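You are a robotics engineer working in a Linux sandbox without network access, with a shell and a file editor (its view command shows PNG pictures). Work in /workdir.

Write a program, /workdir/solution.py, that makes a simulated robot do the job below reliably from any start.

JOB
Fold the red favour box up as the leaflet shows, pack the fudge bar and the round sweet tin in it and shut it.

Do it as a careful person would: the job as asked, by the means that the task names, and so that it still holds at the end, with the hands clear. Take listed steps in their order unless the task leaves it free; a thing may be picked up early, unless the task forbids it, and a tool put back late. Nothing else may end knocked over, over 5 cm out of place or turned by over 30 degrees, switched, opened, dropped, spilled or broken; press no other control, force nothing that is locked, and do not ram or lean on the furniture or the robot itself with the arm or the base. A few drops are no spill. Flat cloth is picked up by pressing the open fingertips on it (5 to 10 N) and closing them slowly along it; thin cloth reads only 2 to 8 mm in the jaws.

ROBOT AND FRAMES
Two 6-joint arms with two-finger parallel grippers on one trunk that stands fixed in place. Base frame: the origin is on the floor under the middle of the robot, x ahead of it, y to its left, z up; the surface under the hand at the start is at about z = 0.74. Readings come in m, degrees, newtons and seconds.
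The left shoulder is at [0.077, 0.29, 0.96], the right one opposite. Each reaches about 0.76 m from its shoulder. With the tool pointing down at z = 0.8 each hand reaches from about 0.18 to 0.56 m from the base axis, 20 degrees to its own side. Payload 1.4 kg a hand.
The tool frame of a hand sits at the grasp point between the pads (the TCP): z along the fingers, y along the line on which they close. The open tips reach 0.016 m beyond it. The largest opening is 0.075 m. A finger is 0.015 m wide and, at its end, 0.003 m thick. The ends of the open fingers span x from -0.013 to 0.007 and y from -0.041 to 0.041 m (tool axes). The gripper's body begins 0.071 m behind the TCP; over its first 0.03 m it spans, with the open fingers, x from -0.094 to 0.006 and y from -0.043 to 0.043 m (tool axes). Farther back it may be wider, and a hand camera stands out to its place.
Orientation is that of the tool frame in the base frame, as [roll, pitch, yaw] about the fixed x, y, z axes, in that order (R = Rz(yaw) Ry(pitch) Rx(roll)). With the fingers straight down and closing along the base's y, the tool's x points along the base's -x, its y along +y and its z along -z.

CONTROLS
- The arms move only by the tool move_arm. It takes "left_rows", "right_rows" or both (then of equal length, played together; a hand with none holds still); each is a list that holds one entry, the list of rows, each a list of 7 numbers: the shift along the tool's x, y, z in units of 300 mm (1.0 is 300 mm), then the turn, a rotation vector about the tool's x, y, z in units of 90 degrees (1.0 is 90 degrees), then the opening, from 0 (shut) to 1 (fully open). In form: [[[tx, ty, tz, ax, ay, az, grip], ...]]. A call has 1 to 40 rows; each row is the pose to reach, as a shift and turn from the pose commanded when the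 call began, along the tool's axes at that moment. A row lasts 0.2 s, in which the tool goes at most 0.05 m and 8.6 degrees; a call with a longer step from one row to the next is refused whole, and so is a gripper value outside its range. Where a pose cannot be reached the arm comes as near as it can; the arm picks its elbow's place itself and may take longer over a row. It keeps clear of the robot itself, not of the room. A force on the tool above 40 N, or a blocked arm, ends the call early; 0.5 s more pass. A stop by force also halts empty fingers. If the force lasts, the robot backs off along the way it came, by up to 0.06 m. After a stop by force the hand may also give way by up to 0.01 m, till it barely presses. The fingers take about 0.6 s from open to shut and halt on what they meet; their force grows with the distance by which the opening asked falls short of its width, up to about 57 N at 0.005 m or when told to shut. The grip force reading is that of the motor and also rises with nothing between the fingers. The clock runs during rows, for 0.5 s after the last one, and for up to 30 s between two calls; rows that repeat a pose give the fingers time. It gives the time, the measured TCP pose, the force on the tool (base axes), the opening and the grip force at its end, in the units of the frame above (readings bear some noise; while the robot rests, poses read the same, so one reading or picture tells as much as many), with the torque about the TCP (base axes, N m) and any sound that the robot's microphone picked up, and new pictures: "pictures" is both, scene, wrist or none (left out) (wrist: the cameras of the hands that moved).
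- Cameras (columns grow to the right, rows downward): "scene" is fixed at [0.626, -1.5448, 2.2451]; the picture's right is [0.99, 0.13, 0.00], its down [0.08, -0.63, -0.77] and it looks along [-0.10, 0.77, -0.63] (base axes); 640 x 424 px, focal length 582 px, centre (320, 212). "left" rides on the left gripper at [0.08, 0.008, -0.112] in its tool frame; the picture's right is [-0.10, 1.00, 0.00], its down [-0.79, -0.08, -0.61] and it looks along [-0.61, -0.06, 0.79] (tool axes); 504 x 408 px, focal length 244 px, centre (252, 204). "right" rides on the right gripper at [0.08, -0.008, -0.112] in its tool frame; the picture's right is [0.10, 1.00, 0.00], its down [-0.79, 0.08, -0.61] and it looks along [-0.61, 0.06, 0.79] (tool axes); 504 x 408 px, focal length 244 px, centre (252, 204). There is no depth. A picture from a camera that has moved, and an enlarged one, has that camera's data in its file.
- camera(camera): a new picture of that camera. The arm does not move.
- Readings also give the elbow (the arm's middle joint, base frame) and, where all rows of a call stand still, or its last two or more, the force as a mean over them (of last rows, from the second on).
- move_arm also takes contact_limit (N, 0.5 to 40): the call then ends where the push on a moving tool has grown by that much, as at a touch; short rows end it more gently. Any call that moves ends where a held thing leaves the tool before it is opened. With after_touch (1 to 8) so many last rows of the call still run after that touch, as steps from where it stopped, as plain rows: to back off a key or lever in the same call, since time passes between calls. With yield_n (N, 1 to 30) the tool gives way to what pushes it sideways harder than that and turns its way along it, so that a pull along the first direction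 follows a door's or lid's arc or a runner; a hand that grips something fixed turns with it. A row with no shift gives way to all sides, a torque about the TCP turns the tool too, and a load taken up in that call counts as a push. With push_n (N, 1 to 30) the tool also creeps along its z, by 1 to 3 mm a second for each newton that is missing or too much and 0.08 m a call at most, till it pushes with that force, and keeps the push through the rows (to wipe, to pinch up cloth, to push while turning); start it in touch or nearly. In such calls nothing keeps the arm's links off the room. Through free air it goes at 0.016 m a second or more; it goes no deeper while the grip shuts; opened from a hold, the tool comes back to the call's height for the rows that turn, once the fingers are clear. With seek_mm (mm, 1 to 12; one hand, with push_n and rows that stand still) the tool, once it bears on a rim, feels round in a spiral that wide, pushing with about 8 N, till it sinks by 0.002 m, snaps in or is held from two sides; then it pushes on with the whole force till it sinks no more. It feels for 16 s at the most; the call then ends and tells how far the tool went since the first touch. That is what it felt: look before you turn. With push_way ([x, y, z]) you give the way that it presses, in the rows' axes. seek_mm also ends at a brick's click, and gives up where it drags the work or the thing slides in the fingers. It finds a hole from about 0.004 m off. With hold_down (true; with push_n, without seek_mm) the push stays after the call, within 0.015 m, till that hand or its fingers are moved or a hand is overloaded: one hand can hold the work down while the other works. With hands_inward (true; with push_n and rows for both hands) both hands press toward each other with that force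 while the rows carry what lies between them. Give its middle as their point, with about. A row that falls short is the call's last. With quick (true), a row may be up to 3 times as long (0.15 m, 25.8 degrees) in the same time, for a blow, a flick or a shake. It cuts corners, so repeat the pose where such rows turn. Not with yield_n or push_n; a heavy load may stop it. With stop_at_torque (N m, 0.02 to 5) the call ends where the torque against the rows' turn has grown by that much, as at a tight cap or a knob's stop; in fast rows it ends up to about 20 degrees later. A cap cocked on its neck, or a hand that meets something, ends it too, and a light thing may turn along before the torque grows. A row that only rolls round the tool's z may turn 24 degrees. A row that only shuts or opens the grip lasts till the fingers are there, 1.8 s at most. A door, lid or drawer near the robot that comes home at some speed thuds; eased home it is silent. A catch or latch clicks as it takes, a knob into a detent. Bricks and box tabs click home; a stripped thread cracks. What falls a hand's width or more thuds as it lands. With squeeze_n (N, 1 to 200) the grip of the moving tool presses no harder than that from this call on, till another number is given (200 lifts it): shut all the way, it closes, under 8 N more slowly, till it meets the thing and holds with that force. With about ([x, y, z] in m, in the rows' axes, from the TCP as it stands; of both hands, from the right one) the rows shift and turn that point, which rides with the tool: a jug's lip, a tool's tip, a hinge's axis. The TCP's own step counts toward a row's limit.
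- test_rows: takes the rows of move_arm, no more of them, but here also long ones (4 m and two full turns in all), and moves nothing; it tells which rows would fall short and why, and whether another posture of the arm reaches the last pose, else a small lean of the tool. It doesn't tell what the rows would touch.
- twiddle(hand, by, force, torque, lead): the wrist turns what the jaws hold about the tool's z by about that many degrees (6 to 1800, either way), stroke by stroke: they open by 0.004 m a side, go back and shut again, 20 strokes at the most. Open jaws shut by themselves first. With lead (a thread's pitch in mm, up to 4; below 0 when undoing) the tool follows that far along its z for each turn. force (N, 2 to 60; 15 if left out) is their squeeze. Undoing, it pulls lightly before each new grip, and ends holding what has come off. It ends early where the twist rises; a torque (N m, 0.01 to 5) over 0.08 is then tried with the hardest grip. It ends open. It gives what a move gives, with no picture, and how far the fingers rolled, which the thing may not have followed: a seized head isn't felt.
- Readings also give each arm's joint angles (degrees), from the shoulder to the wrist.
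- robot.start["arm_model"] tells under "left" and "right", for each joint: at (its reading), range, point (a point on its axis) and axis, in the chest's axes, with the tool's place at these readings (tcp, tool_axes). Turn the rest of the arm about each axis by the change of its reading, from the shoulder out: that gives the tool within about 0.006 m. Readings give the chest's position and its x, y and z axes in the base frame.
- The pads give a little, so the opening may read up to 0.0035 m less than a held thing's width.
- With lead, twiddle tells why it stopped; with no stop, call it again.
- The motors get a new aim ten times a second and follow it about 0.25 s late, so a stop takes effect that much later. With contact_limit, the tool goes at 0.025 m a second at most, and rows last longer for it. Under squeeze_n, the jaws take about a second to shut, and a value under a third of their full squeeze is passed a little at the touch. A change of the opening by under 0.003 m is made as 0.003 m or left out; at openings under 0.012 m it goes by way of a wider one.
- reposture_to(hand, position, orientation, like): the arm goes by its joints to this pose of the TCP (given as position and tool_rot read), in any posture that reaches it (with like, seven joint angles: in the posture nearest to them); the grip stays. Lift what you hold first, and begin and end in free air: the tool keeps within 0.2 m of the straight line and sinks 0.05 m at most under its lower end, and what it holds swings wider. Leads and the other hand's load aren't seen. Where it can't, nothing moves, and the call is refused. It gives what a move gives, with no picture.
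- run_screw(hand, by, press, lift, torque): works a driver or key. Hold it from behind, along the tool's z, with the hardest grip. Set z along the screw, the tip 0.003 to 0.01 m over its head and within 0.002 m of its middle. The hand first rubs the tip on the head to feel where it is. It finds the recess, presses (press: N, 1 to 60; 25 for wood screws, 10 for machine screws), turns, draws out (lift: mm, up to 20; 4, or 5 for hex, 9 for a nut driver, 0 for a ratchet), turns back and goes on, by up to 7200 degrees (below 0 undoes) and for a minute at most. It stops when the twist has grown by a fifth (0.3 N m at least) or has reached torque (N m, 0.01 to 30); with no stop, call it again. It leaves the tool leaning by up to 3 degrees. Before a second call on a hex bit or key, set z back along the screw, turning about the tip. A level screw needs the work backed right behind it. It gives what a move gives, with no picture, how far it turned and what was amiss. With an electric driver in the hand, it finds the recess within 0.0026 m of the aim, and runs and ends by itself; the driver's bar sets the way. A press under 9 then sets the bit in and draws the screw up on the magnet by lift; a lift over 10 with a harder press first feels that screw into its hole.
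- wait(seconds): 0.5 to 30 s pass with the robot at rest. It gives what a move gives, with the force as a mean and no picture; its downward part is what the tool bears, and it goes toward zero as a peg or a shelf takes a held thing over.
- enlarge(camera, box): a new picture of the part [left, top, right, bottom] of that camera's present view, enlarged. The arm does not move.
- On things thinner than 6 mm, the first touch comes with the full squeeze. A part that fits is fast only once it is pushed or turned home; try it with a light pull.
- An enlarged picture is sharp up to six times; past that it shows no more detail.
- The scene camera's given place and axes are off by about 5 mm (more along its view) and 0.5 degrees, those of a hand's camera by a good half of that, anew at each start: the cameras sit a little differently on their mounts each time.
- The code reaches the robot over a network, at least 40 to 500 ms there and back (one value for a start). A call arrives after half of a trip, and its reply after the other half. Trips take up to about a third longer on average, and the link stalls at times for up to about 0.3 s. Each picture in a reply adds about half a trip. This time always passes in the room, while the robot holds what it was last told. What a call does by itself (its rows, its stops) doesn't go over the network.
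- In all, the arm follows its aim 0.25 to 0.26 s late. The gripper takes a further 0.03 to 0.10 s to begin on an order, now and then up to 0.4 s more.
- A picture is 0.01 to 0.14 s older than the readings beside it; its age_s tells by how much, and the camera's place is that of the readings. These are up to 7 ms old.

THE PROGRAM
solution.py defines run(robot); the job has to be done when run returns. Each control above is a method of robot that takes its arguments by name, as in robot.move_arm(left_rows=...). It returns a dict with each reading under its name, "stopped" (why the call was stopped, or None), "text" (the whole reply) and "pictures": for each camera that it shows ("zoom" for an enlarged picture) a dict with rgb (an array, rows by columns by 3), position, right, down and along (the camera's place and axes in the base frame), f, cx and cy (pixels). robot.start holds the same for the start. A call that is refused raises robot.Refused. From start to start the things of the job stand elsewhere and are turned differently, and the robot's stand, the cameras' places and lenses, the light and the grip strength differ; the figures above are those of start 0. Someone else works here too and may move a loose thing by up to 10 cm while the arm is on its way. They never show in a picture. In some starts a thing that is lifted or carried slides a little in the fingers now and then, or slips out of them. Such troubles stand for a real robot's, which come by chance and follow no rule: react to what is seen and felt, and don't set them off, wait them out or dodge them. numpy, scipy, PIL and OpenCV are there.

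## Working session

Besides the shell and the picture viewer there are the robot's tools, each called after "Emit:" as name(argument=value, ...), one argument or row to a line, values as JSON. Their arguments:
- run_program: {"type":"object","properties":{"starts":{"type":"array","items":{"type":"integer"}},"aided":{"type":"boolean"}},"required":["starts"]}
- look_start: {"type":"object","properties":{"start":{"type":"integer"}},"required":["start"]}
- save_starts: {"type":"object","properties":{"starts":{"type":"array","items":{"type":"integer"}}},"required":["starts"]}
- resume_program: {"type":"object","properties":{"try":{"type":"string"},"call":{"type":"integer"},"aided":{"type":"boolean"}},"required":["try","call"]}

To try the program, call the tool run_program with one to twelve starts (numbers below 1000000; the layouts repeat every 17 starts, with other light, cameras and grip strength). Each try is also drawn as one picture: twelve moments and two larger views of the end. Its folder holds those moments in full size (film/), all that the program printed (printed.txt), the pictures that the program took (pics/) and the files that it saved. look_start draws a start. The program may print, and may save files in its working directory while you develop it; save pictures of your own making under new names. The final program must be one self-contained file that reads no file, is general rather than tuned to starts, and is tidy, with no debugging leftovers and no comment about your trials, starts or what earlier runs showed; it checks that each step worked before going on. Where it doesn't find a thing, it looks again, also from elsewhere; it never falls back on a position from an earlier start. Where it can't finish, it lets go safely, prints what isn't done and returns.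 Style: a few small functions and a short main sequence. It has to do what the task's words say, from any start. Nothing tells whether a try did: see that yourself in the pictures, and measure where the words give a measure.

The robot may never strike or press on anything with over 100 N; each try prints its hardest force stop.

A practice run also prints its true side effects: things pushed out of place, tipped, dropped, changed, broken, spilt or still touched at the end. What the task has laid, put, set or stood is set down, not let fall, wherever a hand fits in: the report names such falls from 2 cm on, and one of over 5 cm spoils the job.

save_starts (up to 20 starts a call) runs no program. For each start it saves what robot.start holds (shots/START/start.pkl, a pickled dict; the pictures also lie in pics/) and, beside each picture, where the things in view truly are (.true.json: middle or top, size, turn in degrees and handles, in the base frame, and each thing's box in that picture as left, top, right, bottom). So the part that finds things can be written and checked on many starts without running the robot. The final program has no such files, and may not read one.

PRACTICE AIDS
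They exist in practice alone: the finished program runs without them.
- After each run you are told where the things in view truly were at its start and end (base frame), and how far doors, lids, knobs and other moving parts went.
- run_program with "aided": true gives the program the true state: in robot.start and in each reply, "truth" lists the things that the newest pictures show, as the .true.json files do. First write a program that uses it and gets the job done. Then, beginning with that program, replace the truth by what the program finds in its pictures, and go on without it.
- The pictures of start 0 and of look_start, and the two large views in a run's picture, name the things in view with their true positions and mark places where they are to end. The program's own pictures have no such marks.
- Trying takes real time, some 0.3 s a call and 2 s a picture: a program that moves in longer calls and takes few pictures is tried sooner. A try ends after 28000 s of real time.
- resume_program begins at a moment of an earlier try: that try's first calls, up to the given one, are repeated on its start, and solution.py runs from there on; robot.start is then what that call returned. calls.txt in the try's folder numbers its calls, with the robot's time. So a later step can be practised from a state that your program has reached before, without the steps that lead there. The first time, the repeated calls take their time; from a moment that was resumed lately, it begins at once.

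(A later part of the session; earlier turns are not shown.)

```bash
cd /workdir/dev; grep -n "^def " old/exp_old.py | tr '\n' ' '
```

```text
1:def see(arm,keep=False): 5:def moved(rig,mm=5,deg=2,**ang): 9:def down(arm,place,yaw=0,tilt=(0,0)): 12:def park(arm): arm.travel(down(arm,np.array([.3,.33 if arm.hand=='left' else -.25,1.0]))) 13:def st_cal(rig): 21:def sync(rig): 23:def look(arm,keep=False): 26:def pinch(a,c,x,lean,cs,cycles): 38:def bend(a,c,angles,start,**kw): 41:def tip(rig,p,u,cam): return rig.box@hand_at(np.array(p)/1000,-np.array(u,float),cam) 42:def hold(b,T,n=22): b.travel(pose(.04*Z)@T,jaws=0);b.move([T,T],force=[0*Z,-n*Z]);show(b,'hold') 43:def off(b,by=.05*Z): b.move([b.tool,pose(by)@b.tool]) 44:def carry(a,x,y,yaw): 46:def settle(a,c): 53:def st_front(rig): 63:def crease_length(c): 65:def torque(rig,c,k): return 4.5*crease_length(c)*np.radians(np.clip(k-rig.tracker.angle(c)+4,0,20)) 66:def touch(rig,panel,xy,angles,n=0,off=0): 68:def free(rig,p,angles=None): return Step(tips_at(apply(rig.box,np.array(p)/1000)),rig.panels(angles)) 69:def plan(a,steps,tag=''): 71:def go(a,steps,P,i=0,j=None,pace=.012,**kw): a.move(P[i:j],force=[s.force for s in steps[i:j]],jaws=[s.jaws for s in steps[i:j]],pace=pace,**kw) 73:def press(b,xy,n,states,away=None,jaws=0): 78:def off(b): T=b.tool;b.move([T,pose(.02*Z)@T@pose(-.02*Z)]) 79:def view(rig,eye=(-.1,.7,.35),**k): zoom(rig,(0,.03,.06),.22,eye) 80:def st_lift(rig): 82:def fork(place,normal,panels,n=0,jaws=JAWS,deep=0): 85:def clamp(rig,panel,xy,angles,force=NO_FORCE,jaws=0,held=True,back=0): 87:def dirs(rig,P): print((-P[:,:3,2]@rig.box[:3,:3]*10).T.round().astype(int)) 88:def st_back(rig): 100:def st_w3(rig): sync(rig);park(rig.left);cheat(rig,fw=79) 101:def st_over(rig): 111:def sweep(a,c,xy,k1,back=True,panel=None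): 116:def st_ears(rig): 123:def cheat(rig,**ang): 128:def st_w(rig): sync(rig);park(rig.left);cheat(rig,fw=78,bw=78,llw=10) 129:def leaning(rig,away,tol=14): return ATTITUDES[ATTITUDES[:,:3,2]@rig.box[:3,:3]@unit(np.array(away,float))<-cos(tol)] 130:def chain(side,o,t,i): return {f'{side} outer wall':o,f'{side} wall top':t,f'{side} inner wall':i,**({f'{side} {e} ear':90 for e in('front','back')} if o>70 else {})} 131:def finger(place,other,jaws,tol,panels,force,sg): 134:def either(a,make,tag): 136:def hold_front(b,x,away): 142:def let_go(b): T=b.tool;b.move([T,T,pose(.06*Z)@T],jaws=[0,.04,.04]) 143:def raise_side(a,side,s): 150:def bars(b,side,s): 171:def st_w4(rig): sync(rig);park(rig.left);cheat(rig,fw=69,bw=58,llw=10,rfe=75,rbe=74,lfe=74,lbe=73,row=45) 172:def roll_side(a,side,s): 188:def seat(a,side,s): 194:def st_rr(rig): raise_side(rig.right,'right',1) 195:def st_bars(rig): bars(rig.left,'left',-1) 196:def st_sr(rig): roll_side(rig.right,'right',1);off(rig.left);look(rig.left) 197:def st_rl(rig): park(rig.left);raise_side(rig.left,'left',-1) 198:def st_sl(rig): press(rig.right,(20,0),22,[{}],(.5,-.1,.8));roll_side(rig.left,'left',-1);off(rig.right);look(rig.right) 199:def st_redo(rig): 201:def st_toB(rig): 203:def st_w2(rig): 206:def st_fing(rig): 212:def shoulder(b,side,s): 222:def st_sh(rig): rig.right.shift(.06*Z);off(rig.left);shoulder(rig.left,'left',-1) 223:def st_b1(rig): bars(rig.left,'left',-1) 225:def hold_side(b,side,s,y=0): 229:def st_top(rig): 232:def st_e2(rig): 235:def st_rl(rig): 241:def st_sl(rig): roll_side(rig.left,'left',-1);let_go(rig.right);look(rig.right) 242:def close(a,at,half): 245:def peek(a,eye,at): 248:def st_top(rig): 258:def st_sr(rig): roll_side(rig.right,'right',1) 259:def st_pr(rig): seat(rig.right,'right',1);off(rig.left);look(rig.left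) 260:def st_sl(rig): roll_side(rig.left,'left',-1) 261:def st_pl(rig): seat(rig.left,'left',-1) 263:def let_go(b): T=b.tool;b.move([T,T,pose(.06*Z)@T],jaws=[b.jaws,.04,.04]) 264:def slide(a,side,s): 274:def st_slide(rig): sync(rig);slide(rig.left,'left',-1);let_go(rig.right);park(rig.right) 275:def st_w5(rig): 278:def st_toC(rig): hold_side(rig.left,'left',-1,-.02);carry(rig.left,*C);rig.left.move([rig.left.goal],force=-12*Z);look(rig.right) 279:def st_tuck(rig): 287:def st_wr(rig): sweep(rig.right,'right lid wing',(141,188),173) 288:def st_wl(rig): let_go(rig.left);hold_side(rig.right,'right',1,-.04);sweep(rig.left,'left lid wing',(-141,188),173) 289:def lift_to(a,x,y,yaw): 291:def st_toC(rig): hold_side(rig.left,'left',-1,-.02);lift_to(rig.left,*C);rig.left.move([rig.left.goal],force=-12*Z);look(rig.right) 292:def grip(b,panel,xy,away,states=({},),n=12,tol=25,thick=0): 296:def let_go(b): T=b.tool;b.move([T,T,T@pose(-getattr(b,"back",.06)*Z)],jaws=[b.jaws,.04,.04]) 297:def st_toC(rig): hold_side(rig.left,'left',-1,-.02);lift_to(rig.left,*C);let_go(rig.left) 298:def st_tuck(rig): 300:def st_wl(rig): let_go(rig.left);grip(rig.right,'front wall',(45,-98),(.4,0,.9));sweep(rig.left,'left lid wing',(-141,188),173) 302:def st_tuck(rig): 304:def st_wl(rig): sweep(rig.left,'left lid wing',(-141,188),173) 305:def st_wr(rig): let_go(rig.right);grip(rig.left,'front wall',(-45,-98),(-.4,0,.9));sweep(rig.right,'right lid wing',(141,188),173) 306:def st_toC(rig): 310:def st_wl(rig): sweep(rig.left,'left lid wing',(-134,171),178);let_go(rig.right);grip(rig.left,'front wall',(-55,-98),(-.5,0,.85),tol=10) 311:def st_tuck(rig): 319:def st_wr(rig): sweep(rig.right,'right lid wing',(134,171),178) 320:def pack(a,name,spot,axes,squeeze,opening): 329:def st_pack(rig): 331:def st_shut(rig): 342:def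 st_wl(rig): sweep(rig.left,'left lid wing',(-134,171),178);let_go(rig.right);sync(rig);grip(rig.left,'front wall',(-55,-98),(-.5,0,.85),[{'tuck flap':k,'lid':12} for k in(50,90)]) 343:def st_slide(rig): 346:def st_lg(rig): let_go(rig.left);park(rig.left) 347:def st_lg(rig): 350:def st_wr(rig): sync(rig);grip(rig.left,'tuck flap',(-55,290),(-.9,0,.4),tol=35);let_go(rig.right);sweep(rig.right,'right lid wing',(139,185),178) 351:def twist_plan(rig): 357:def st_wl(rig): 364:def st_lg(rig): 367:def st_pack(rig): sync(rig);pack(rig.right,'fudge bar',(-.032,0),(0,180),5,.056);pack(rig.right,'round sweet tin',(.036,0),range(0,360,30),7,.066) 368:def twist(a,c,xy,k1): 376:def st_wl(rig): twist(rig.left,'left lid wing',(-130,205),115);sweep(rig.left,'left lid wing',(-141,195),178) 377:def st_tuck(rig): let_go(rig.right);sync(rig);grip(rig.left,'front wall',(-55,-98),(-.5,0,.85),[{'tuck flap':k,'lid':12} for k in(50,90)]);twist(rig.right,'tuck flap',(70,295),108) 378:def st_wr(rig): twist(rig.right,'right lid wing',(130,205),115);sweep(rig.right,'right lid wing',(141,195),178) 380:def st_hf(rig): let_go(rig.right);sync(rig);grip(rig.left,'front wall',(-55,-98),(-.5,0,.85),[{'tuck flap':k,'lid':12} for k in(50,90)]) 381:def st_tuck(rig): twist(rig.right,'tuck flap',(72,297),108) 384:def st_w6(rig): 387:def st_wr(rig): twist(rig.right,'right lid wing',(130,205),98);sweep(rig.right,'right lid wing',(141,195),178) 388:def st_shut(rig): 403:def st_lower(rig): 413:def st_shut(rig): 428:def pin(a,s,y=-.02,n=24): 432:def st_shut(rig): 447:def brace(b): 
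```

View /workdir/pics/lay.png

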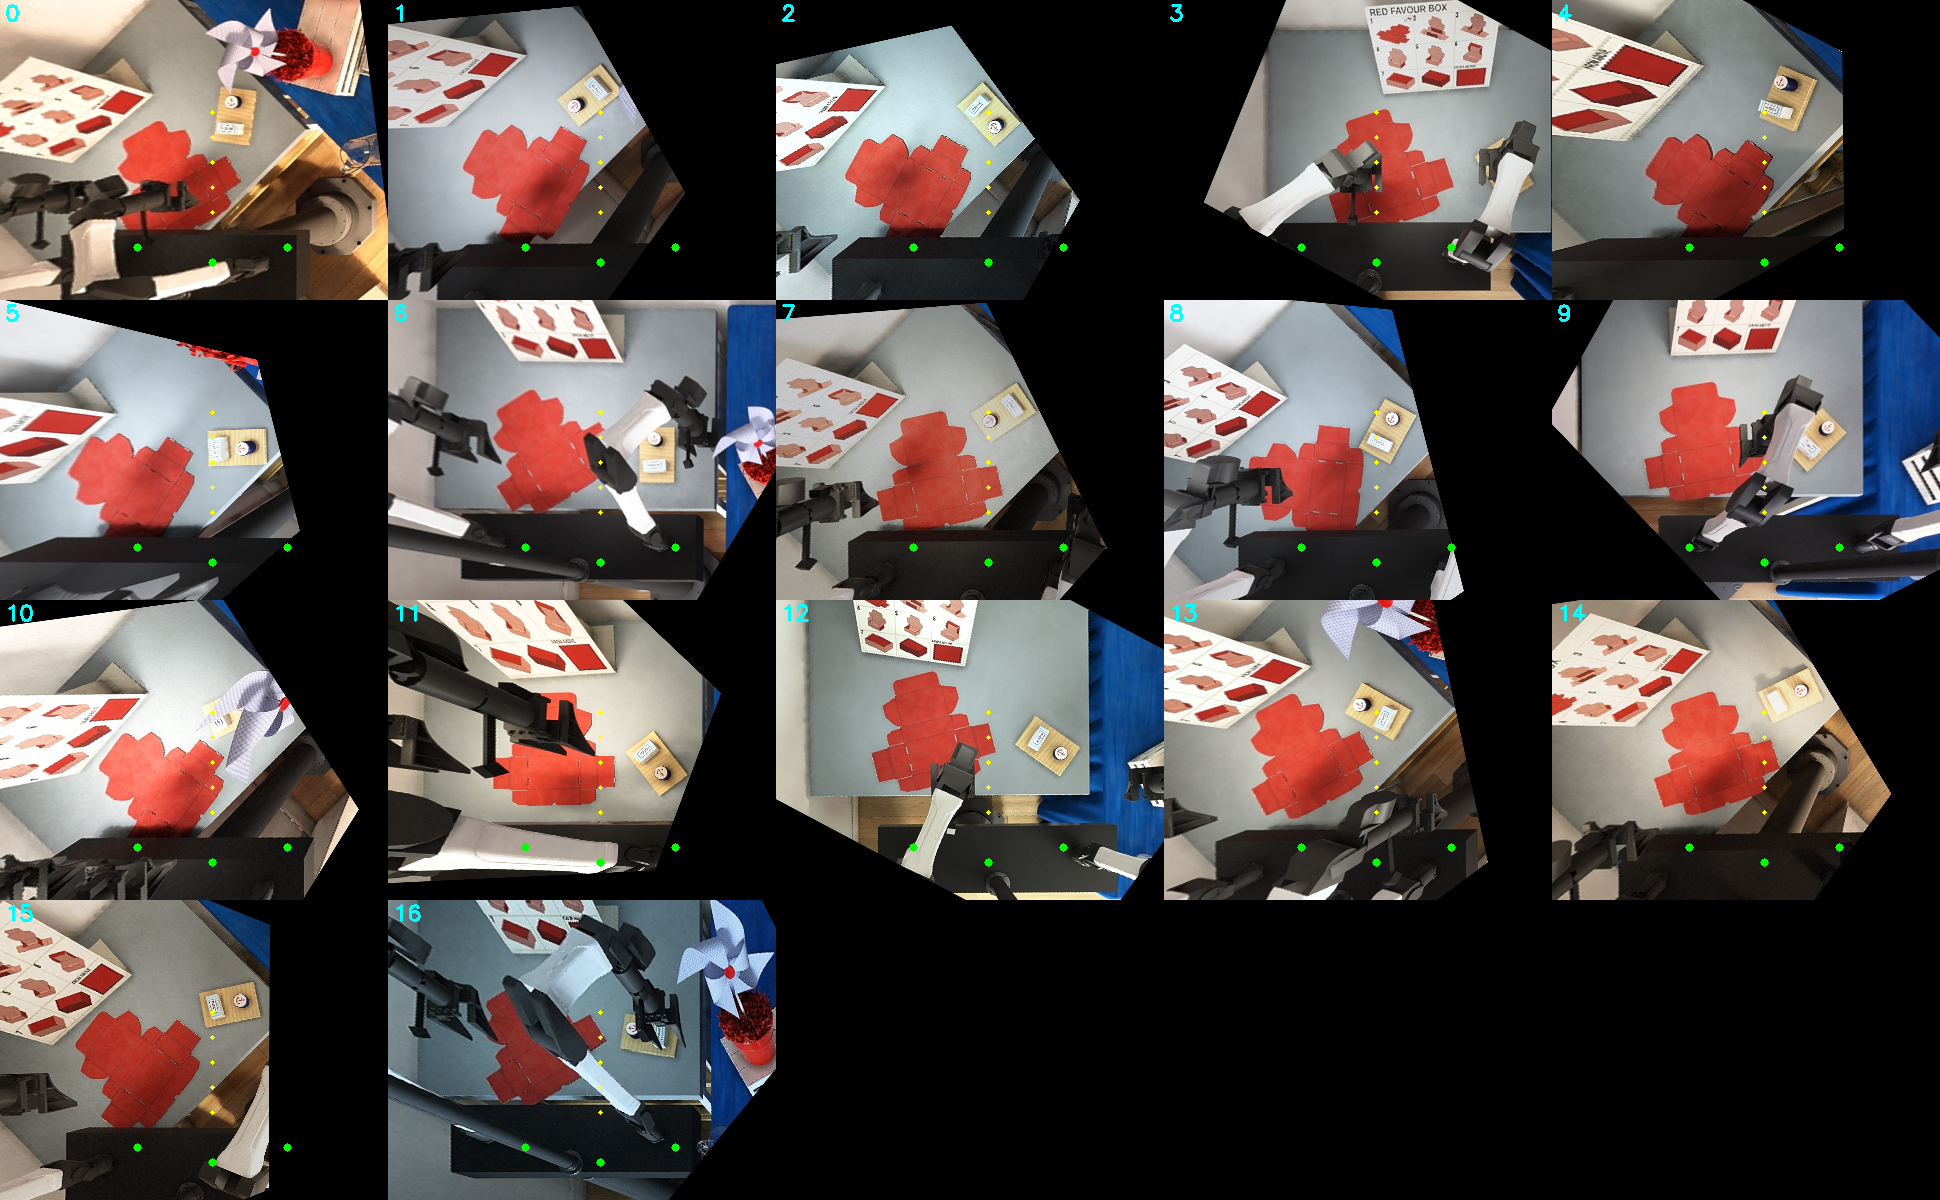

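```bash
cd /workdir/dev
cat > /tmp/e.py <<'E'
from ed import *
fn('g','''
def fold_back_wall(rig):
    """The open left jaws take the far end of the tipped box between them and, with its floor pinned, carry it up and over."""
    def fork(angle, give=12, back=0):
        tuck = rig.panels({"back wall": angle, "lid": give})["tuck flap"]
        step = one_finger(apply(tuck, mm(-62, 285, 0)), tuck[:3, 2], JAWS, give / 7 * tuck[:3, 2],
                          rig.panels({"back wall": angle + 7, "lid": give}), 35)
        return step._replace(pose=step.pose @ pose(-back * Z))

    def low(x):
        return one_finger(apply(rig.box, mm(x, 285, 14)), Z, JAWS, 0 * Z, rig.panels({"back wall": 14}), 32)

    hold(rig.right)
    steps = approach(rig.left, low(-115), low(-62), *map(fork, (8, 22, 40, 58, 76, 94, 110)),
                     fork(88, 4), fork(66, 0), fork(54, 0), fork(54, 0, 0.06))
    slip_under(rig.left, steps[:2], 28, 17)
    let_go(rig.right)
    pin(rig.right, *({"back wall": angle, "lid": 12} for angle in (85, 110)))
    rig.expect({"back wall": 60, "lid": 0})
    rig.left.move(*steps[2:])
    rig.right.move(Step(rig.right.tool))
    rig.look()
    require(rig, "back wall", 48)
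''')
fn('f','''
def slip_under(arm, steps, skew, tilt):
    """Make these steps while the other hand tips the box about a line on its own side, skewed toward the lid."""
    holder, level = arm.other, arm.other.goal
    edge = 245 if arm.rig.angle(f"{holder.hand} outer wall") < 20 else 108
    pivot = arm.rig.box @ pose(mm(holder.side * edge, 60, 0), skew * Z)
    holder.move(Step(pose(0.002 * Z) @ pivot @ spin(Y, holder.side * tilt) @ inv(pivot) @ level))
    arm.move(*steps, pace=0.012)
    holder.move(Step(level), Step(level, 0, -12 * Z))
''')
sub('g','    slip_under(arm, steps[:2])\n    rig.expect(flap','    slip_under(arm, steps[:2], 0, 13 if "front wall" in rig.known else 9)\n    rig.expect(flap')
fn('f','''
def pin(arm, *states):
    """Press the floor down, keeping clear of the panels in each of these states."""
    poses = np.concatenate([tips_at(apply(arm.rig.box, mm(x * arm.side, y, 1.4))) for x in (50, 80) for y in (-20, 0)])
    steps = [Step(poses, 0, -10 * Z, panels=arm.rig.panels(angles), holding=True) for angles in states]
    down = arm.begin(Step(pose(0.035 * Z) @ poses), *steps)[0].pose
    arm.move(Step(down), Step(down, 0, -22 * Z))
''')
fn('f','''
def let_go(arm):
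    """Open the jaws and draw the hand back along its fingers."""
    if arm.has_box:
        tool, arm.has_box = arm.tool, False
        if "front wall" not in arm.rig.known:
            arm.rig.expect({"front wall": 72})
        arm.move(Step(tool), Step(tool, 0.04), Step(tool @ pose(-0.055 * Z), 0.04))
''')
E
PYTHONPATH=. python3 /tmp/e.py; python3 go.py local 15 back from=toA set="CHEAT=1;FILM=('slip_under','fold_back_wall');SPLIT=('fold_back_wall',);EYE=(-.3,.5,.3)" cols=6
```

```text
. 89 hold r 55 -74 32 e 0 1 1 F 1 -1 2 w2.5 [367 206 -55] 
. 95 lip_under r 73 -63 99 e 0 0 -1 F 0 0 0 w2.4 [375 200 -56 z66 t18] fw:77 bw:4 rlw:4 
. 96 lip_under l -43 284 46 e 0 0 0 F 0 0 0 w75.0 [374 199 -56 z65 t18] 
. 97 lip_under r 55 -72 32 e 0 -1 -1 F 1 -2 17 w2.4 [368 205 -56] fw:81 l:5 
. 100 pin r 81 -22 1 e 1 -2 0 F 2 -1 24 w-1.9  Rf-/f=22 Rf+/f=2
. 101 back_wall <-8 -2 5|0 -9 -4> l -42 260 90 e 0 -1 0 F -1 0 -1 w75.0  bw:14 l:10 Lf+/tf=2
. 102 back_wall <-8 -2 5|-2 -7 -6> l -45 228 131 e -1 -1 -1 F -2 0 -1 w75.0 [370 205 -57] bw:27 Lf+/tf=3
. 103 back_wall <-8 -2 5|-4 -5 -8> l -48 177 173 e -1 -1 -1 F -1 1 -1 w75.0  bw:44 l:13 tf:2 Lf+/tf=3
. 104 back_wall <-8 -2 5|-4 -5 -8> l -48 119 210 e -1 -2 -2 F -1 1 -1 w75.0  bw:62 Lf+/tf=3
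. 105 back_wall <-8 -2 5|-4 -5 -8> l -48 53 227 e 0 -2 -1 F 0 1 -1 w75.0  bw:79 Lf+/tf=2
. 106 back_wall <-7 -1 7|-6 -2 -7> l -55 -19 216 e -1 -2 -1 F 0 1 0 w75.0  bw:96 Lf+/tf=2
. 107 back_wall <-6 1 8|-8 1 -6> l -66 -75 191 e -1 -1 0 F 0 1 0 w75.0  bw:111 Lf+/tf=2
. 108 back_wall <-6 -2 8|-8 -2 -6> l -52 26 218 e 1 -1 0 F 0 1 0 w75.0  bw:85 Lf+/tf=2
. 109 back_wall <-6 -2 8|-8 -2 -6> l -52 121 200 e 0 2 1 F 0 1 0 w75.0  bw:62 l:11 Lf+/tf=1
. 110 back_wall <-7 -1 7|-6 -2 -7> l -55 159 181 e 0 1 0 F 0 0 0 w75.0  bw:55 l:5 Lf+/tf=2
. 111 back_wall <-7 -1 7|-6 -2 -7> l -99 154 221 e 0 0 -1 F 0 0 0 w75.0  fw:72 bw:52 l:2 
. 112 back_wall <5 -2 8|-7 -6 3> r 81 -22 2 e 0 0 0 F 0 0 1 w-1.8  Rf+/f=2 Rf-/f=22
MARK back 115 t=128 [370 205 -57] fw:72 bw:52 l:2 tf:2 rlw:2
 real 15s
```

```bash
cd /workdir/dev; cat > /tmp/e.py <<'E'
from ed import *
fn('exp.py','''
def st_sur(rig):
    B=rig.box[:3,3]
    for a,p,t in((rig.right,(.3,B[1]-.4,1.02),(.45,B[1]-.4,TABLE)),(rig.left,(.36,B[1]+.1,1.04),(.5,B[1]+.15,TABLE))): watch(a,p,np.array(t))
    rig.look([rig.view(c,.7) for c in('scene','left','right')]);stand_by(rig.right)
''')
sub('exp.py','def st_front(rig): fold_front_wall(rig)','def st_front(rig):\n    if rig.box[0,3]<.33: raise Failed("near")\n    fold_front_wall(rig)')
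E
PYTHONPATH=. python3 /tmp/e.py; for s in 0 3 5 8 9 12; do (python3 go.py local $s cal,sur,front,toA,back set="CHEAT=1" v='!?M' > /tmp/o$s.txt 2>&1 &) ; [ $s = 3 -o $s = 8 ] && sleep 25; done; sleep 60; tail -n 30 /tmp/o{0,3,5,8,9,12}.txt | cut -c1-200
```

```text
==> /tmp/o0.txt <==
MARK cal 33 t=36 [265 124 -60]
MARK sur 39 t=44 [265 124 -60]
! Failed: near
 real 11s

==> /tmp/o3.txt <==
MARK cal 33 t=30 [285 -61 -72]
MARK sur 39 t=38 [285 -61 -72]
! Failed: near
 real 10s

==> /tmp/o5.txt <==
MARK cal 33 t=32 [261 248 -32]
MARK sur 39 t=40 [261 248 -32]
! Failed: near
 real 10s

==> /tmp/o8.txt <==
MARK cal 33 t=36 [314 193 -7]
MARK sur 39 t=45 [314 193 -7]
! Failed: near
 real 11s

==> /tmp/o9.txt <==
MARK cal 33 t=32 [395 230 -80]
MARK sur 39 t=39 [395 230 -80]
!LIMIT left [109.1  22.4  -6.2 -31.8  56.8  41.8]
!STOP force [15. 11. 63.]
! Failed: the left hand was stopped on its way
 real 19s

==> /tmp/o12.txt <==
MARK cal 33 t=32 [444 228 -76]
MARK sur 39 t=39 [444 228 -76]
!LIMIT left [114.1  44.8  34.7  -3.4  55.7  47.9]
!LIMIT left [112.4  46.1  36.5  -2.8  55.6  48.1]
!LIMIT left [114.8  43.3  32.   -4.5  55.5  48.2]
!LIMIT left [113.   45.3  34.8  -3.5  55.4  48.4]
!LIMIT left [113.5  23.   -6.2 -31.2  56.5  42.1]
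!STOP force [15.  8. 58.]
! Failed: the left hand was stopped on its way
 real 19s
```

```bash
cd /workdir/dev; cat dry.py map.py mapshow.py base.py
```

```text
from base import *
import time,types
class Mock:
    def __init__(s): s.start=util.start(15)
    def wait(s,**k): return {}
LOG=[]
def put(arm,q,w):
    T=link_poses(arm.hand,q)[-1];r=arm.rig.readings;arm.aim=q;arm.jaws=w
    r[arm.hand+'_position']=T[:3,3];r[arm.hand+'_tool_rot']=Rotation.from_matrix(T[:3,:3]).as_euler('xyz',degrees=True);r[arm.hand+'_gripper_width']=max(w,WID[0])
WID=[.0028]
def _move(arm,*steps,**k):
    for s in steps:
        q,c=arm.strain(s);c=c[:,0]
        if s.panels is None:
            c[1]=0;b=hull(link_poses(arm.hand,q[0]),s.jaws);c[2]=300*(((BALL_MARGIN-(norm(b-b.clip(*BEAM),axis=1)-BALL_RADIUS))/.022).max().clip(0))**4
        LOG.append((sys._getframe(1).f_code.co_name,c,q[0]));put(arm,q[0],s.jaws)
Arm.move=_move;Arm.travel=lambda a,s:put(a,a.solve(s.pose),s.jaws);Arm.trim=lambda a:0;Rig.look=lambda r,*a:0
def rig_at(p,**ang):
    rig=Rig(MOCK);rig.expect_box(on_table(*p));LOG.clear();WID[0]=.0028
    for c in CREASES:
        a=''.join(w[0] for w in c.split())
        if a in ang:
            rig.expect({c:ang[a]})
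            if ang[a]==90:rig.known[c]=90
    for a in rig.arms: put(a,joints_for(a.hand,hand_at((.3,p[1]-.04-.3*a.side,.98),-Z,-X)),JAWS)
    return rig
MOCK=Mock()
W=dict(fw=76,bw=55);E=dict(W,rfe=74,rbe=74,lfe=74,lbe=74);R=dict(E,fw=90,bw=90,rfe=90,rbe=90,row=90,rwt=90,riw=90);F=dict(R,lfe=90,lbe=90,low=90,lwt=90,liw=90);G=dict(F,llw=88,rlw=88,tf=53)
def front(p): r=rig_at(p);fold_front_wall(r)
def back(p): r=rig_at(p,fw=80);fold_back_wall(r)
def earsL(p): r=rig_at(p,**W);fold_ears(r.left,148,60)
def earsR(p): r=rig_at(p,**W);fold_ears(r.right,148,60)
def raiseR(p): r=rig_at(p,**E);raise_flap(r.right)
def lockR(p): r=rig_at(p,**E,row=45);prop_walls(r);WID[0]=.0086;roll_flap(r.right);r.expect(flap(r.right,90,90,90));seat_tabs(r.right)
def ears2(p): r=rig_at(p,**R);fold_ears(r.left,174,80)
def raiseL(p): r=rig_at(p,**R);raise_flap(r.left)
def lockL(p): r=rig_at(p,**R,low=45);hold(r.right);WID[0]=.0086;roll_flap(r.left);r.expect(flap(r.left,90,90,90));seat_tabs(r.left)
def wingL(p): r=rig_at(p,**F);fold_wing(r.left)
def wingR(p): r=rig_at(p,**F,llw=88);fold_wing(r.right)
def tuck(p): r=rig_at(p,**F,llw=88,rlw=88);fold_tuck(r)
def shut(p): r=rig_at(p,**G);shut_lid(r)
def cost(f,p):
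    try: f(p)
    except Failed as e: return 9999
    return min(9999,max(c.sum() for n,c,q in LOG))
def detail(f,p):
    try: f(p)
    except Failed as e: print(e)
    print(f.__name__,p,*[f'{i}{n[:4]}:'+''.join(f'{k}{v:.0f}' for k,v in zip('jch',c) if v>8) for i,(n,c,q) in enumerate(LOG) if c.max()>8])
from dry import *
import itertools,multiprocessing as mp
XS=(.3,.34,.38,.42,.46);YS=(0,.08,.16,.22,.28);WS=(-105,-90,-75,-60,-45)
def job(a): return cost(globals()[a[0]],a[1:])
if __name__=='__main__':
    with mp.Pool(2) as P:
        for f in sys.argv[1:]:
            np.save(f'/tmp/map_{f}.npy',np.reshape(P.map(job,list(itertools.product([f],XS,YS,WS))),(5,5,5)))
import numpy as np,sys
XS=(.3,.34,.38,.42,.46);YS=(0,.08,.16,.22,.28);WS=(-105,-90,-75,-60,-45)
N=sys.argv[1:];M=[np.load(f'/tmp/map_{f}.npy') for f in N]
ch=lambda v:'.123456789#X'[np.searchsorted([15,25,35,45,55,65,80,100,200,400,9000],v)]
for f,m in zip(N,M):
    print(f.ljust(7),' | '.join(' '.join(''.join(ch(v) for v in m[:,j,k]) for j in range(5)) for k in range(5)))
import os;os.environ['OPENBLAS_NUM_THREADS']='1'
import glob,util,pickle,sys
for _f in sorted(glob.glob('/workdir/dev/src/*.py')): exec(compile(open(_f).read(),_f,'exec'))
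np.set_printoptions(precision=1,suppress=True,linewidth=200)
LAY=[(*b['centre'][:2],b['yaw']) for s in range(17) for b in [util.truth(s)['red favour box']]]
def boxpose(x,y,yaw): return pose((x,y,TABLE+CARD/2),yaw*Z)
def margin(hand,T,w=0):
    q=joints_for(hand,T);b=hull(link_poses(hand,q),w)
    return min((q-LOWEST).min(),(HIGHEST-q).min()),(norm(b-b.clip(*BEAM),axis=1)-BALL_RADIUS).min()
```

```bash
cd /workdir/dev; sed -i 's/if rig.box\[0,3\]<.33: raise/if not .33<rig.box[0,3]<.385: raise/' exp.py; python3 go.py real 0 cal,sur,front,toA,back set="CHEAT=1"; nohup python3 map.py front back earsL earsR raiseR lockR ears2 raiseL lockL wingL wingR tuck shut > /tmp/map.log 2>&1 &
```

```text
(no output)
```

Emit:
run_program(
  starts=[0,2,3,5,7,8,10,11,12,13,15,16],
  aided=true,
)

```text
start 0: the program ran to its end; ended at 51 s after 39 calls; force stops 0; side effects: none; picture: runs/051_start0/film.png
truly, at the start (base frame, m): red favour box middle [0.265, 0.124, 0.741], turned -60.0 degrees; fudge bar middle [0.551, -0.088, 0.758], turned -94.0 degrees; red favour box inside top [0.269, 0.126, 0.743], turned -60.0 degrees; round sweet tin middle [0.655, -0.102, 0.759], turned -98.0 degrees; red favour box right inner wall middle [0.372, -0.059, 0.741], turned to 0.0 degrees (shut 90.0, open 0.0); red favour box right front ear middle [0.249, -0.042, 0.741], turned to -0.0 degrees (shut 90.0, open 0.0); red favour box right wall top middle [0.354, -0.029, 0.741], turned to 0.0 degrees (shut 90.0, open 0.0); red favour box right outer wall middle [0.336, 0.002, 0.741], turned to 0.0 degrees (shut 90.0, open 0.0); red favour box back wall middle [0.351, 0.174, 0.741], turned to -0.0 degrees (shut 90.0, open 0.0); red favour box right back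 ear middle [0.418, 0.057, 0.741], turned to 0.0 degrees (shut 90.0, open 0.0); red favour box front wall middle [0.18, 0.074, 0.741], turned to 0.0 degrees (shut 90.0, open 0.0); red favour box left back ear middle [0.282, 0.29, 0.741], turned to 0.0 degrees (shut 90.0, open 0.0); red favour box lid middle [0.435, 0.223, 0.741], turned to 0.0 degrees (shut 90.0, open 0.0); red favour box left outer wall middle [0.194, 0.246, 0.741], turned to 0.0 degrees (shut 90.0, open 0.0); red favour box right lid wing middle [0.497, 0.119, 0.741], turned to 0.0 degrees (shut 90.0, open 0.0); red favour box left lid wing middle [0.375, 0.328, 0.741], turned to 0.0 degrees (shut 90.0, open 0.0)
truly, at the end (base frame, m): red favour box middle [0.265, 0.124, 0.741], turned -60.0 degrees; fudge bar middle [0.551, -0.088, 0.758], turned -94.0 degrees; red favour box inside top [0.269, 0.126, 0.743], turned -60.0 degrees; round sweet tin middle [0.655, -0.102, 0.759], turned -98.0 degrees; red favour box right front ear middle [0.249, -0.042, 0.741], turned to -0.0 degrees (shut 90.0, open 0.0); red favour box right inner wall middle [0.372, -0.059, 0.741], turned to 0.0 degrees (shut 90.0, open 0.0); red favour box right wall top middle [0.354, -0.029, 0.741], turned to 0.0 degrees (shut 90.0, open 0.0); red favour box right outer wall middle [0.336, 0.002, 0.741], turned to 0.0 degrees (shut 90.0, open 0.0); red favour box back wall middle [0.351, 0.174, 0.741], turned to -0.0 degrees (shut 90.0, open 0.0); red favour box lid middle [0.435, 0.223, 0.741], turned to 0.0 degrees (shut 90.0, open 0.0); red favour box left back ear middle [0.282, 0.29, 0.741], turned to 0.0 degrees (shut 90.0, open 0.0); red favour box left lid wing middle [0.375, 0.328, 0.741], turned to 0.0 degrees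 (shut 90.0, open 0.0); red favour box left outer wall middle [0.194, 0.246, 0.741], turned to 0.0 degrees (shut 90.0, open 0.0); red favour box right back ear middle [0.418, 0.057, 0.741], turned to 0.0 degrees (shut 90.0, open 0.0); red favour box tuck flap middle [0.516, 0.27, 0.741], turned to -0.0 degrees (shut 90.0, open 0.0); red favour box left wall top middle [0.176, 0.277, 0.741], turned to 0.0 degrees (shut 90.0, open 0.0)
truly, parts that move: red favour box right inner wall turns from 90 (shut) to 0 (open) degrees: 0 at the start, 0 to 0 on the way, 0 at the end; red favour box right front ear turns from 90 (shut) to 0 (open) degrees: -0 at the start, -0 to -0 on the way, -0 at the end; red favour box right wall top turns from 90 (shut) to 0 (open) degrees: 0 at the start, 0 to 0 on the way, 0 at the end; red favour box right outer wall turns from 90 (shut) to 0 (open) degrees: 0 at the start, 0 to 0 on the way, 0 at the end; red favour box back wall turns from 90 (shut) to 0 (open) degrees: -0 at the start, -0 to -0 on the way, -0 at the end; red favour box right back ear turns from 90 (shut) to 0 (open) degrees: 0 at the start, 0 to 0 on the way, 0 at the end; red favour box front wall turns from 90 (shut) to 0 (open) degrees: 0 at the start, 0 to 0 on the way, 0 at the end; red favour box left back ear turns from 90 (shut) to 0 (open) degrees: 0 at the start, 0 to 0 on the way, 0 at the end

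start 2: the program ran to its end; ended at 57 s after 39 calls; force stops 0; side effects: none; picture: runs/051_start2/film.png
truly, at the start (base frame, m): red favour box middle [0.269, 0.249, 0.741], turned -28.0 degrees; fudge bar middle [0.633, 0.028, 0.758], turned 137.0 degrees; red favour box inside top [0.271, 0.252, 0.743], turned -28.0 degrees; round sweet tin middle [0.556, -0.043, 0.759], turned 133.0 degrees; red favour box back wall middle [0.316, 0.336, 0.741], turned to -0.0 degrees (shut 90.0, open 0.0); red favour box lid middle [0.363, 0.421, 0.741], turned to 0.0 degrees (shut 90.0, open 0.0); red favour box right back ear middle [0.434, 0.27, 0.741], turned to 0.0 degrees (shut 90.0, open 0.0); red favour box left back ear middle [0.197, 0.399, 0.741], turned to 0.0 degrees (shut 90.0, open 0.0); red favour box right lid wing middle [0.47, 0.365, 0.741], turned to 0.0 degrees (shut 90.0, open 0.0); red favour box left lid wing middle [0.257, 0.48, 0.741], turned to 0.0 degrees (shut 90.0, open 0.0); red favour box right outer wall middle [0.393, 0.181, 0.741], turned to 0.0 degrees (shut 90.0, open 0.0); red favour box left outer wall middle [0.145, 0.316, 0.741], turned to 0.0 degrees (shut 90.0, open 0.0); red favour box tuck flap middle [0.407, 0.504, 0.741], turned to -0.0 degrees (shut 90.0, open 0.0); red favour box right wall top middle [0.424, 0.164, 0.741], turned to 0.0 degrees (shut 90.0, open 0.0); red favour box front wall middle [0.222, 0.162, 0.741], turned to 0.0 degrees (shut 90.0, open 0.0); red favour box left wall top middle [0.113, 0.333, 0.741], turned to 0.0 degrees (shut 90.0, open 0.0)
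truly, at the end (base frame, m): red favour box middle [0.269, 0.249, 0.741], turned -28.0 degrees; fudge bar middle [0.633, 0.028, 0.758], turned 137.0 degrees; red favour box inside top [0.271, 0.252, 0.743], turned -28.0 degrees; round sweet tin middle [0.556, -0.043, 0.759], turned 133.0 degrees; red favour box right front ear middle [0.341, 0.098, 0.741], turned to -0.0 degrees (shut 90.0, open 0.0); red favour box back wall middle [0.316, 0.336, 0.741], turned to -0.0 degrees (shut 90.0, open 0.0); red favour box lid middle [0.363, 0.421, 0.741], turned to 0.0 degrees (shut 90.0, open 0.0); red favour box right lid wing middle [0.47, 0.365, 0.741], turned to 0.0 degrees (shut 90.0, open 0.0); red favour box right back ear middle [0.434, 0.27, 0.741], turned to 0.0 degrees (shut 90.0, open 0.0); red favour box front wall middle [0.222, 0.162, 0.741], turned to 0.0 degrees (shut 90.0, open 0.0); red favour box right wall top middle [0.424, 0.164, 0.741], turned to 0.0 degrees (shut 90.0, open 0.0); red favour box right inner wall middle [0.455, 0.147, 0.741], turned to 0.0 degrees (shut 90.0, open 0.0); red favour box right outer wall middle [0.393, 0.181, 0.741], turned to 0.0 degrees (shut 90.0, open 0.0); red favour box tuck flap middle [0.407, 0.504, 0.741], turned to -0.0 degrees (shut 90.0, open 0.0); red favour box left lid wing middle [0.257, 0.48, 0.741], turned to 0.0 degrees (shut 90.0, open 0.0); red favour box left back ear middle [0.197, 0.399, 0.741], turned to 0.0 degrees (shut 90.0, open 0.0)
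truly, parts that move: red favour box back wall turns from 90 (shut) to 0 (open) degrees: -0 at the start, -0 to -0 on the way, -0 at the end; red favour box lid turns from 90 (shut) to 0 (open) degrees: 0 at the start, 0 to 0 on the way, 0 at the end; red favour box right back ear turns from 90 (shut) to 0 (open) degrees: 0 at the start, 0 to 0 on the way, 0 at the end; red favour box left back ear turns from 90 (shut) to 0 (open) degrees: 0 at the start, 0 to 0 on the way, 0 at the end; red favour box right lid wing turns from 90 (shut) to 0 (open) degrees: 0 at the start, 0 to 0 on the way, 0 at the end; red favour box left lid wing turns from 90 (shut) to 0 (open) degrees: 0 at the start, 0 to 0 on the way, 0 at the end; red favour box right outer wall turns from 90 (shut) to 0 (open) degrees: 0 at the start, 0 to 0 on the way, 0 at the end; red favour box left outer wall turns from 90 (shut) to 0 (open) degrees: 0 at the start, 0 to 0 on the way, 0 at the end

start 3: the program ran to its end; ended at 46 s after 39 calls; force stops 0; side effects: none; picture: runs/051_start3/film.png
truly, at the start (base frame, m): red favour box middle [0.285, -0.061, 0.741], turned -72.0 degrees; fudge bar middle [0.325, -0.537, 0.758], turned -53.0 degrees; red favour box inside top [0.289, -0.059, 0.743], turned -72.0 degrees; round sweet tin middle [0.414, -0.48, 0.759], turned -57.0 degrees; red favour box left outer wall middle [0.242, 0.074, 0.741], turned to 0.0 degrees (shut 90.0, open 0.0); red favour box front wall middle [0.191, -0.091, 0.741], turned to 0.0 degrees (shut 90.0, open 0.0); sweets parts board middle [0.367, -0.51, 0.744], turned -57.0 degrees; red favour box back wall middle [0.379, -0.03, 0.741], turned to -0.0 degrees (shut 90.0, open 0.0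); red favour box left wall top middle [0.231, 0.108, 0.741], turned to 0.0 degrees (shut 90.0, open 0.0); red favour box left front ear middle [0.151, 0.038, 0.741], turned to -0.0 degrees (shut 90.0, open 0.0); red favour box left back ear middle [0.336, 0.098, 0.741], turned to 0.0 degrees (shut 90.0, open 0.0); red favour box left inner wall middle [0.22, 0.141, 0.741], turned to 0.0 degrees (shut 90.0, open 0.0); red favour box right inner wall middle [0.35, -0.262, 0.741], turned to 0.0 degrees (shut 90.0, open 0.0); red favour box right outer wall middle [0.329, -0.195, 0.741], turned to 0.0 degrees (shut 90.0, open 0.0); red favour box lid middle [0.472, 0.0, 0.741], turned to 0.0 degrees (shut 90.0, open 0.0); red favour box right wall top middle [0.34, -0.229, 0.741], turned to 0.0 degrees (shut 90.0, open 0.0)
truly, at the end (base frame, m): red favour box middle [0.285, -0.061, 0.741], turned -72.0 degrees; fudge bar middle [0.325, -0.537, 0.758], turned -53.0 degrees; red favour box inside top [0.289, -0.059, 0.743], turned -72.0 degrees; round sweet tin middle [0.414, -0.48, 0.759], turned -57.0 degrees; red favour box right inner wall middle [0.35, -0.262, 0.741], turned to 0.0 degrees (shut 90.0, open 0.0); red favour box right wall top middle [0.34, -0.229, 0.741], turned to 0.0 degrees (shut 90.0, open 0.0); red favour box right front ear middle [0.234, -0.219, 0.741], turned to -0.0 degrees (shut 90.0, open 0.0); red favour box right outer wall middle [0.329, -0.195, 0.741], turned to 0.0 degrees (shut 90.0, open 0.0); sweets parts board middle [0.367, -0.51, 0.744], turned -57.0 degrees; red favour box left back ear middle [0.336, 0.098, 0.741], turned to 0.0 degrees (shut 90.0, open 0.0); red favour box back wall middle [0.379, -0.03, 0.741], turned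 to -0.0 degrees (shut 90.0, open 0.0); red favour box left outer wall middle [0.242, 0.074, 0.741], turned to 0.0 degrees (shut 90.0, open 0.0); red favour box left lid wing middle [0.436, 0.116, 0.741], turned to 0.0 degrees (shut 90.0, open 0.0); red favour box right back ear middle [0.42, -0.159, 0.741], turned to 0.0 degrees (shut 90.0, open 0.0); red favour box lid middle [0.472, 0.0, 0.741], turned to 0.0 degrees (shut 90.0, open 0.0); red favour box left wall top middle [0.231, 0.108, 0.741], turned to 0.0 degrees (shut 90.0, open 0.0)
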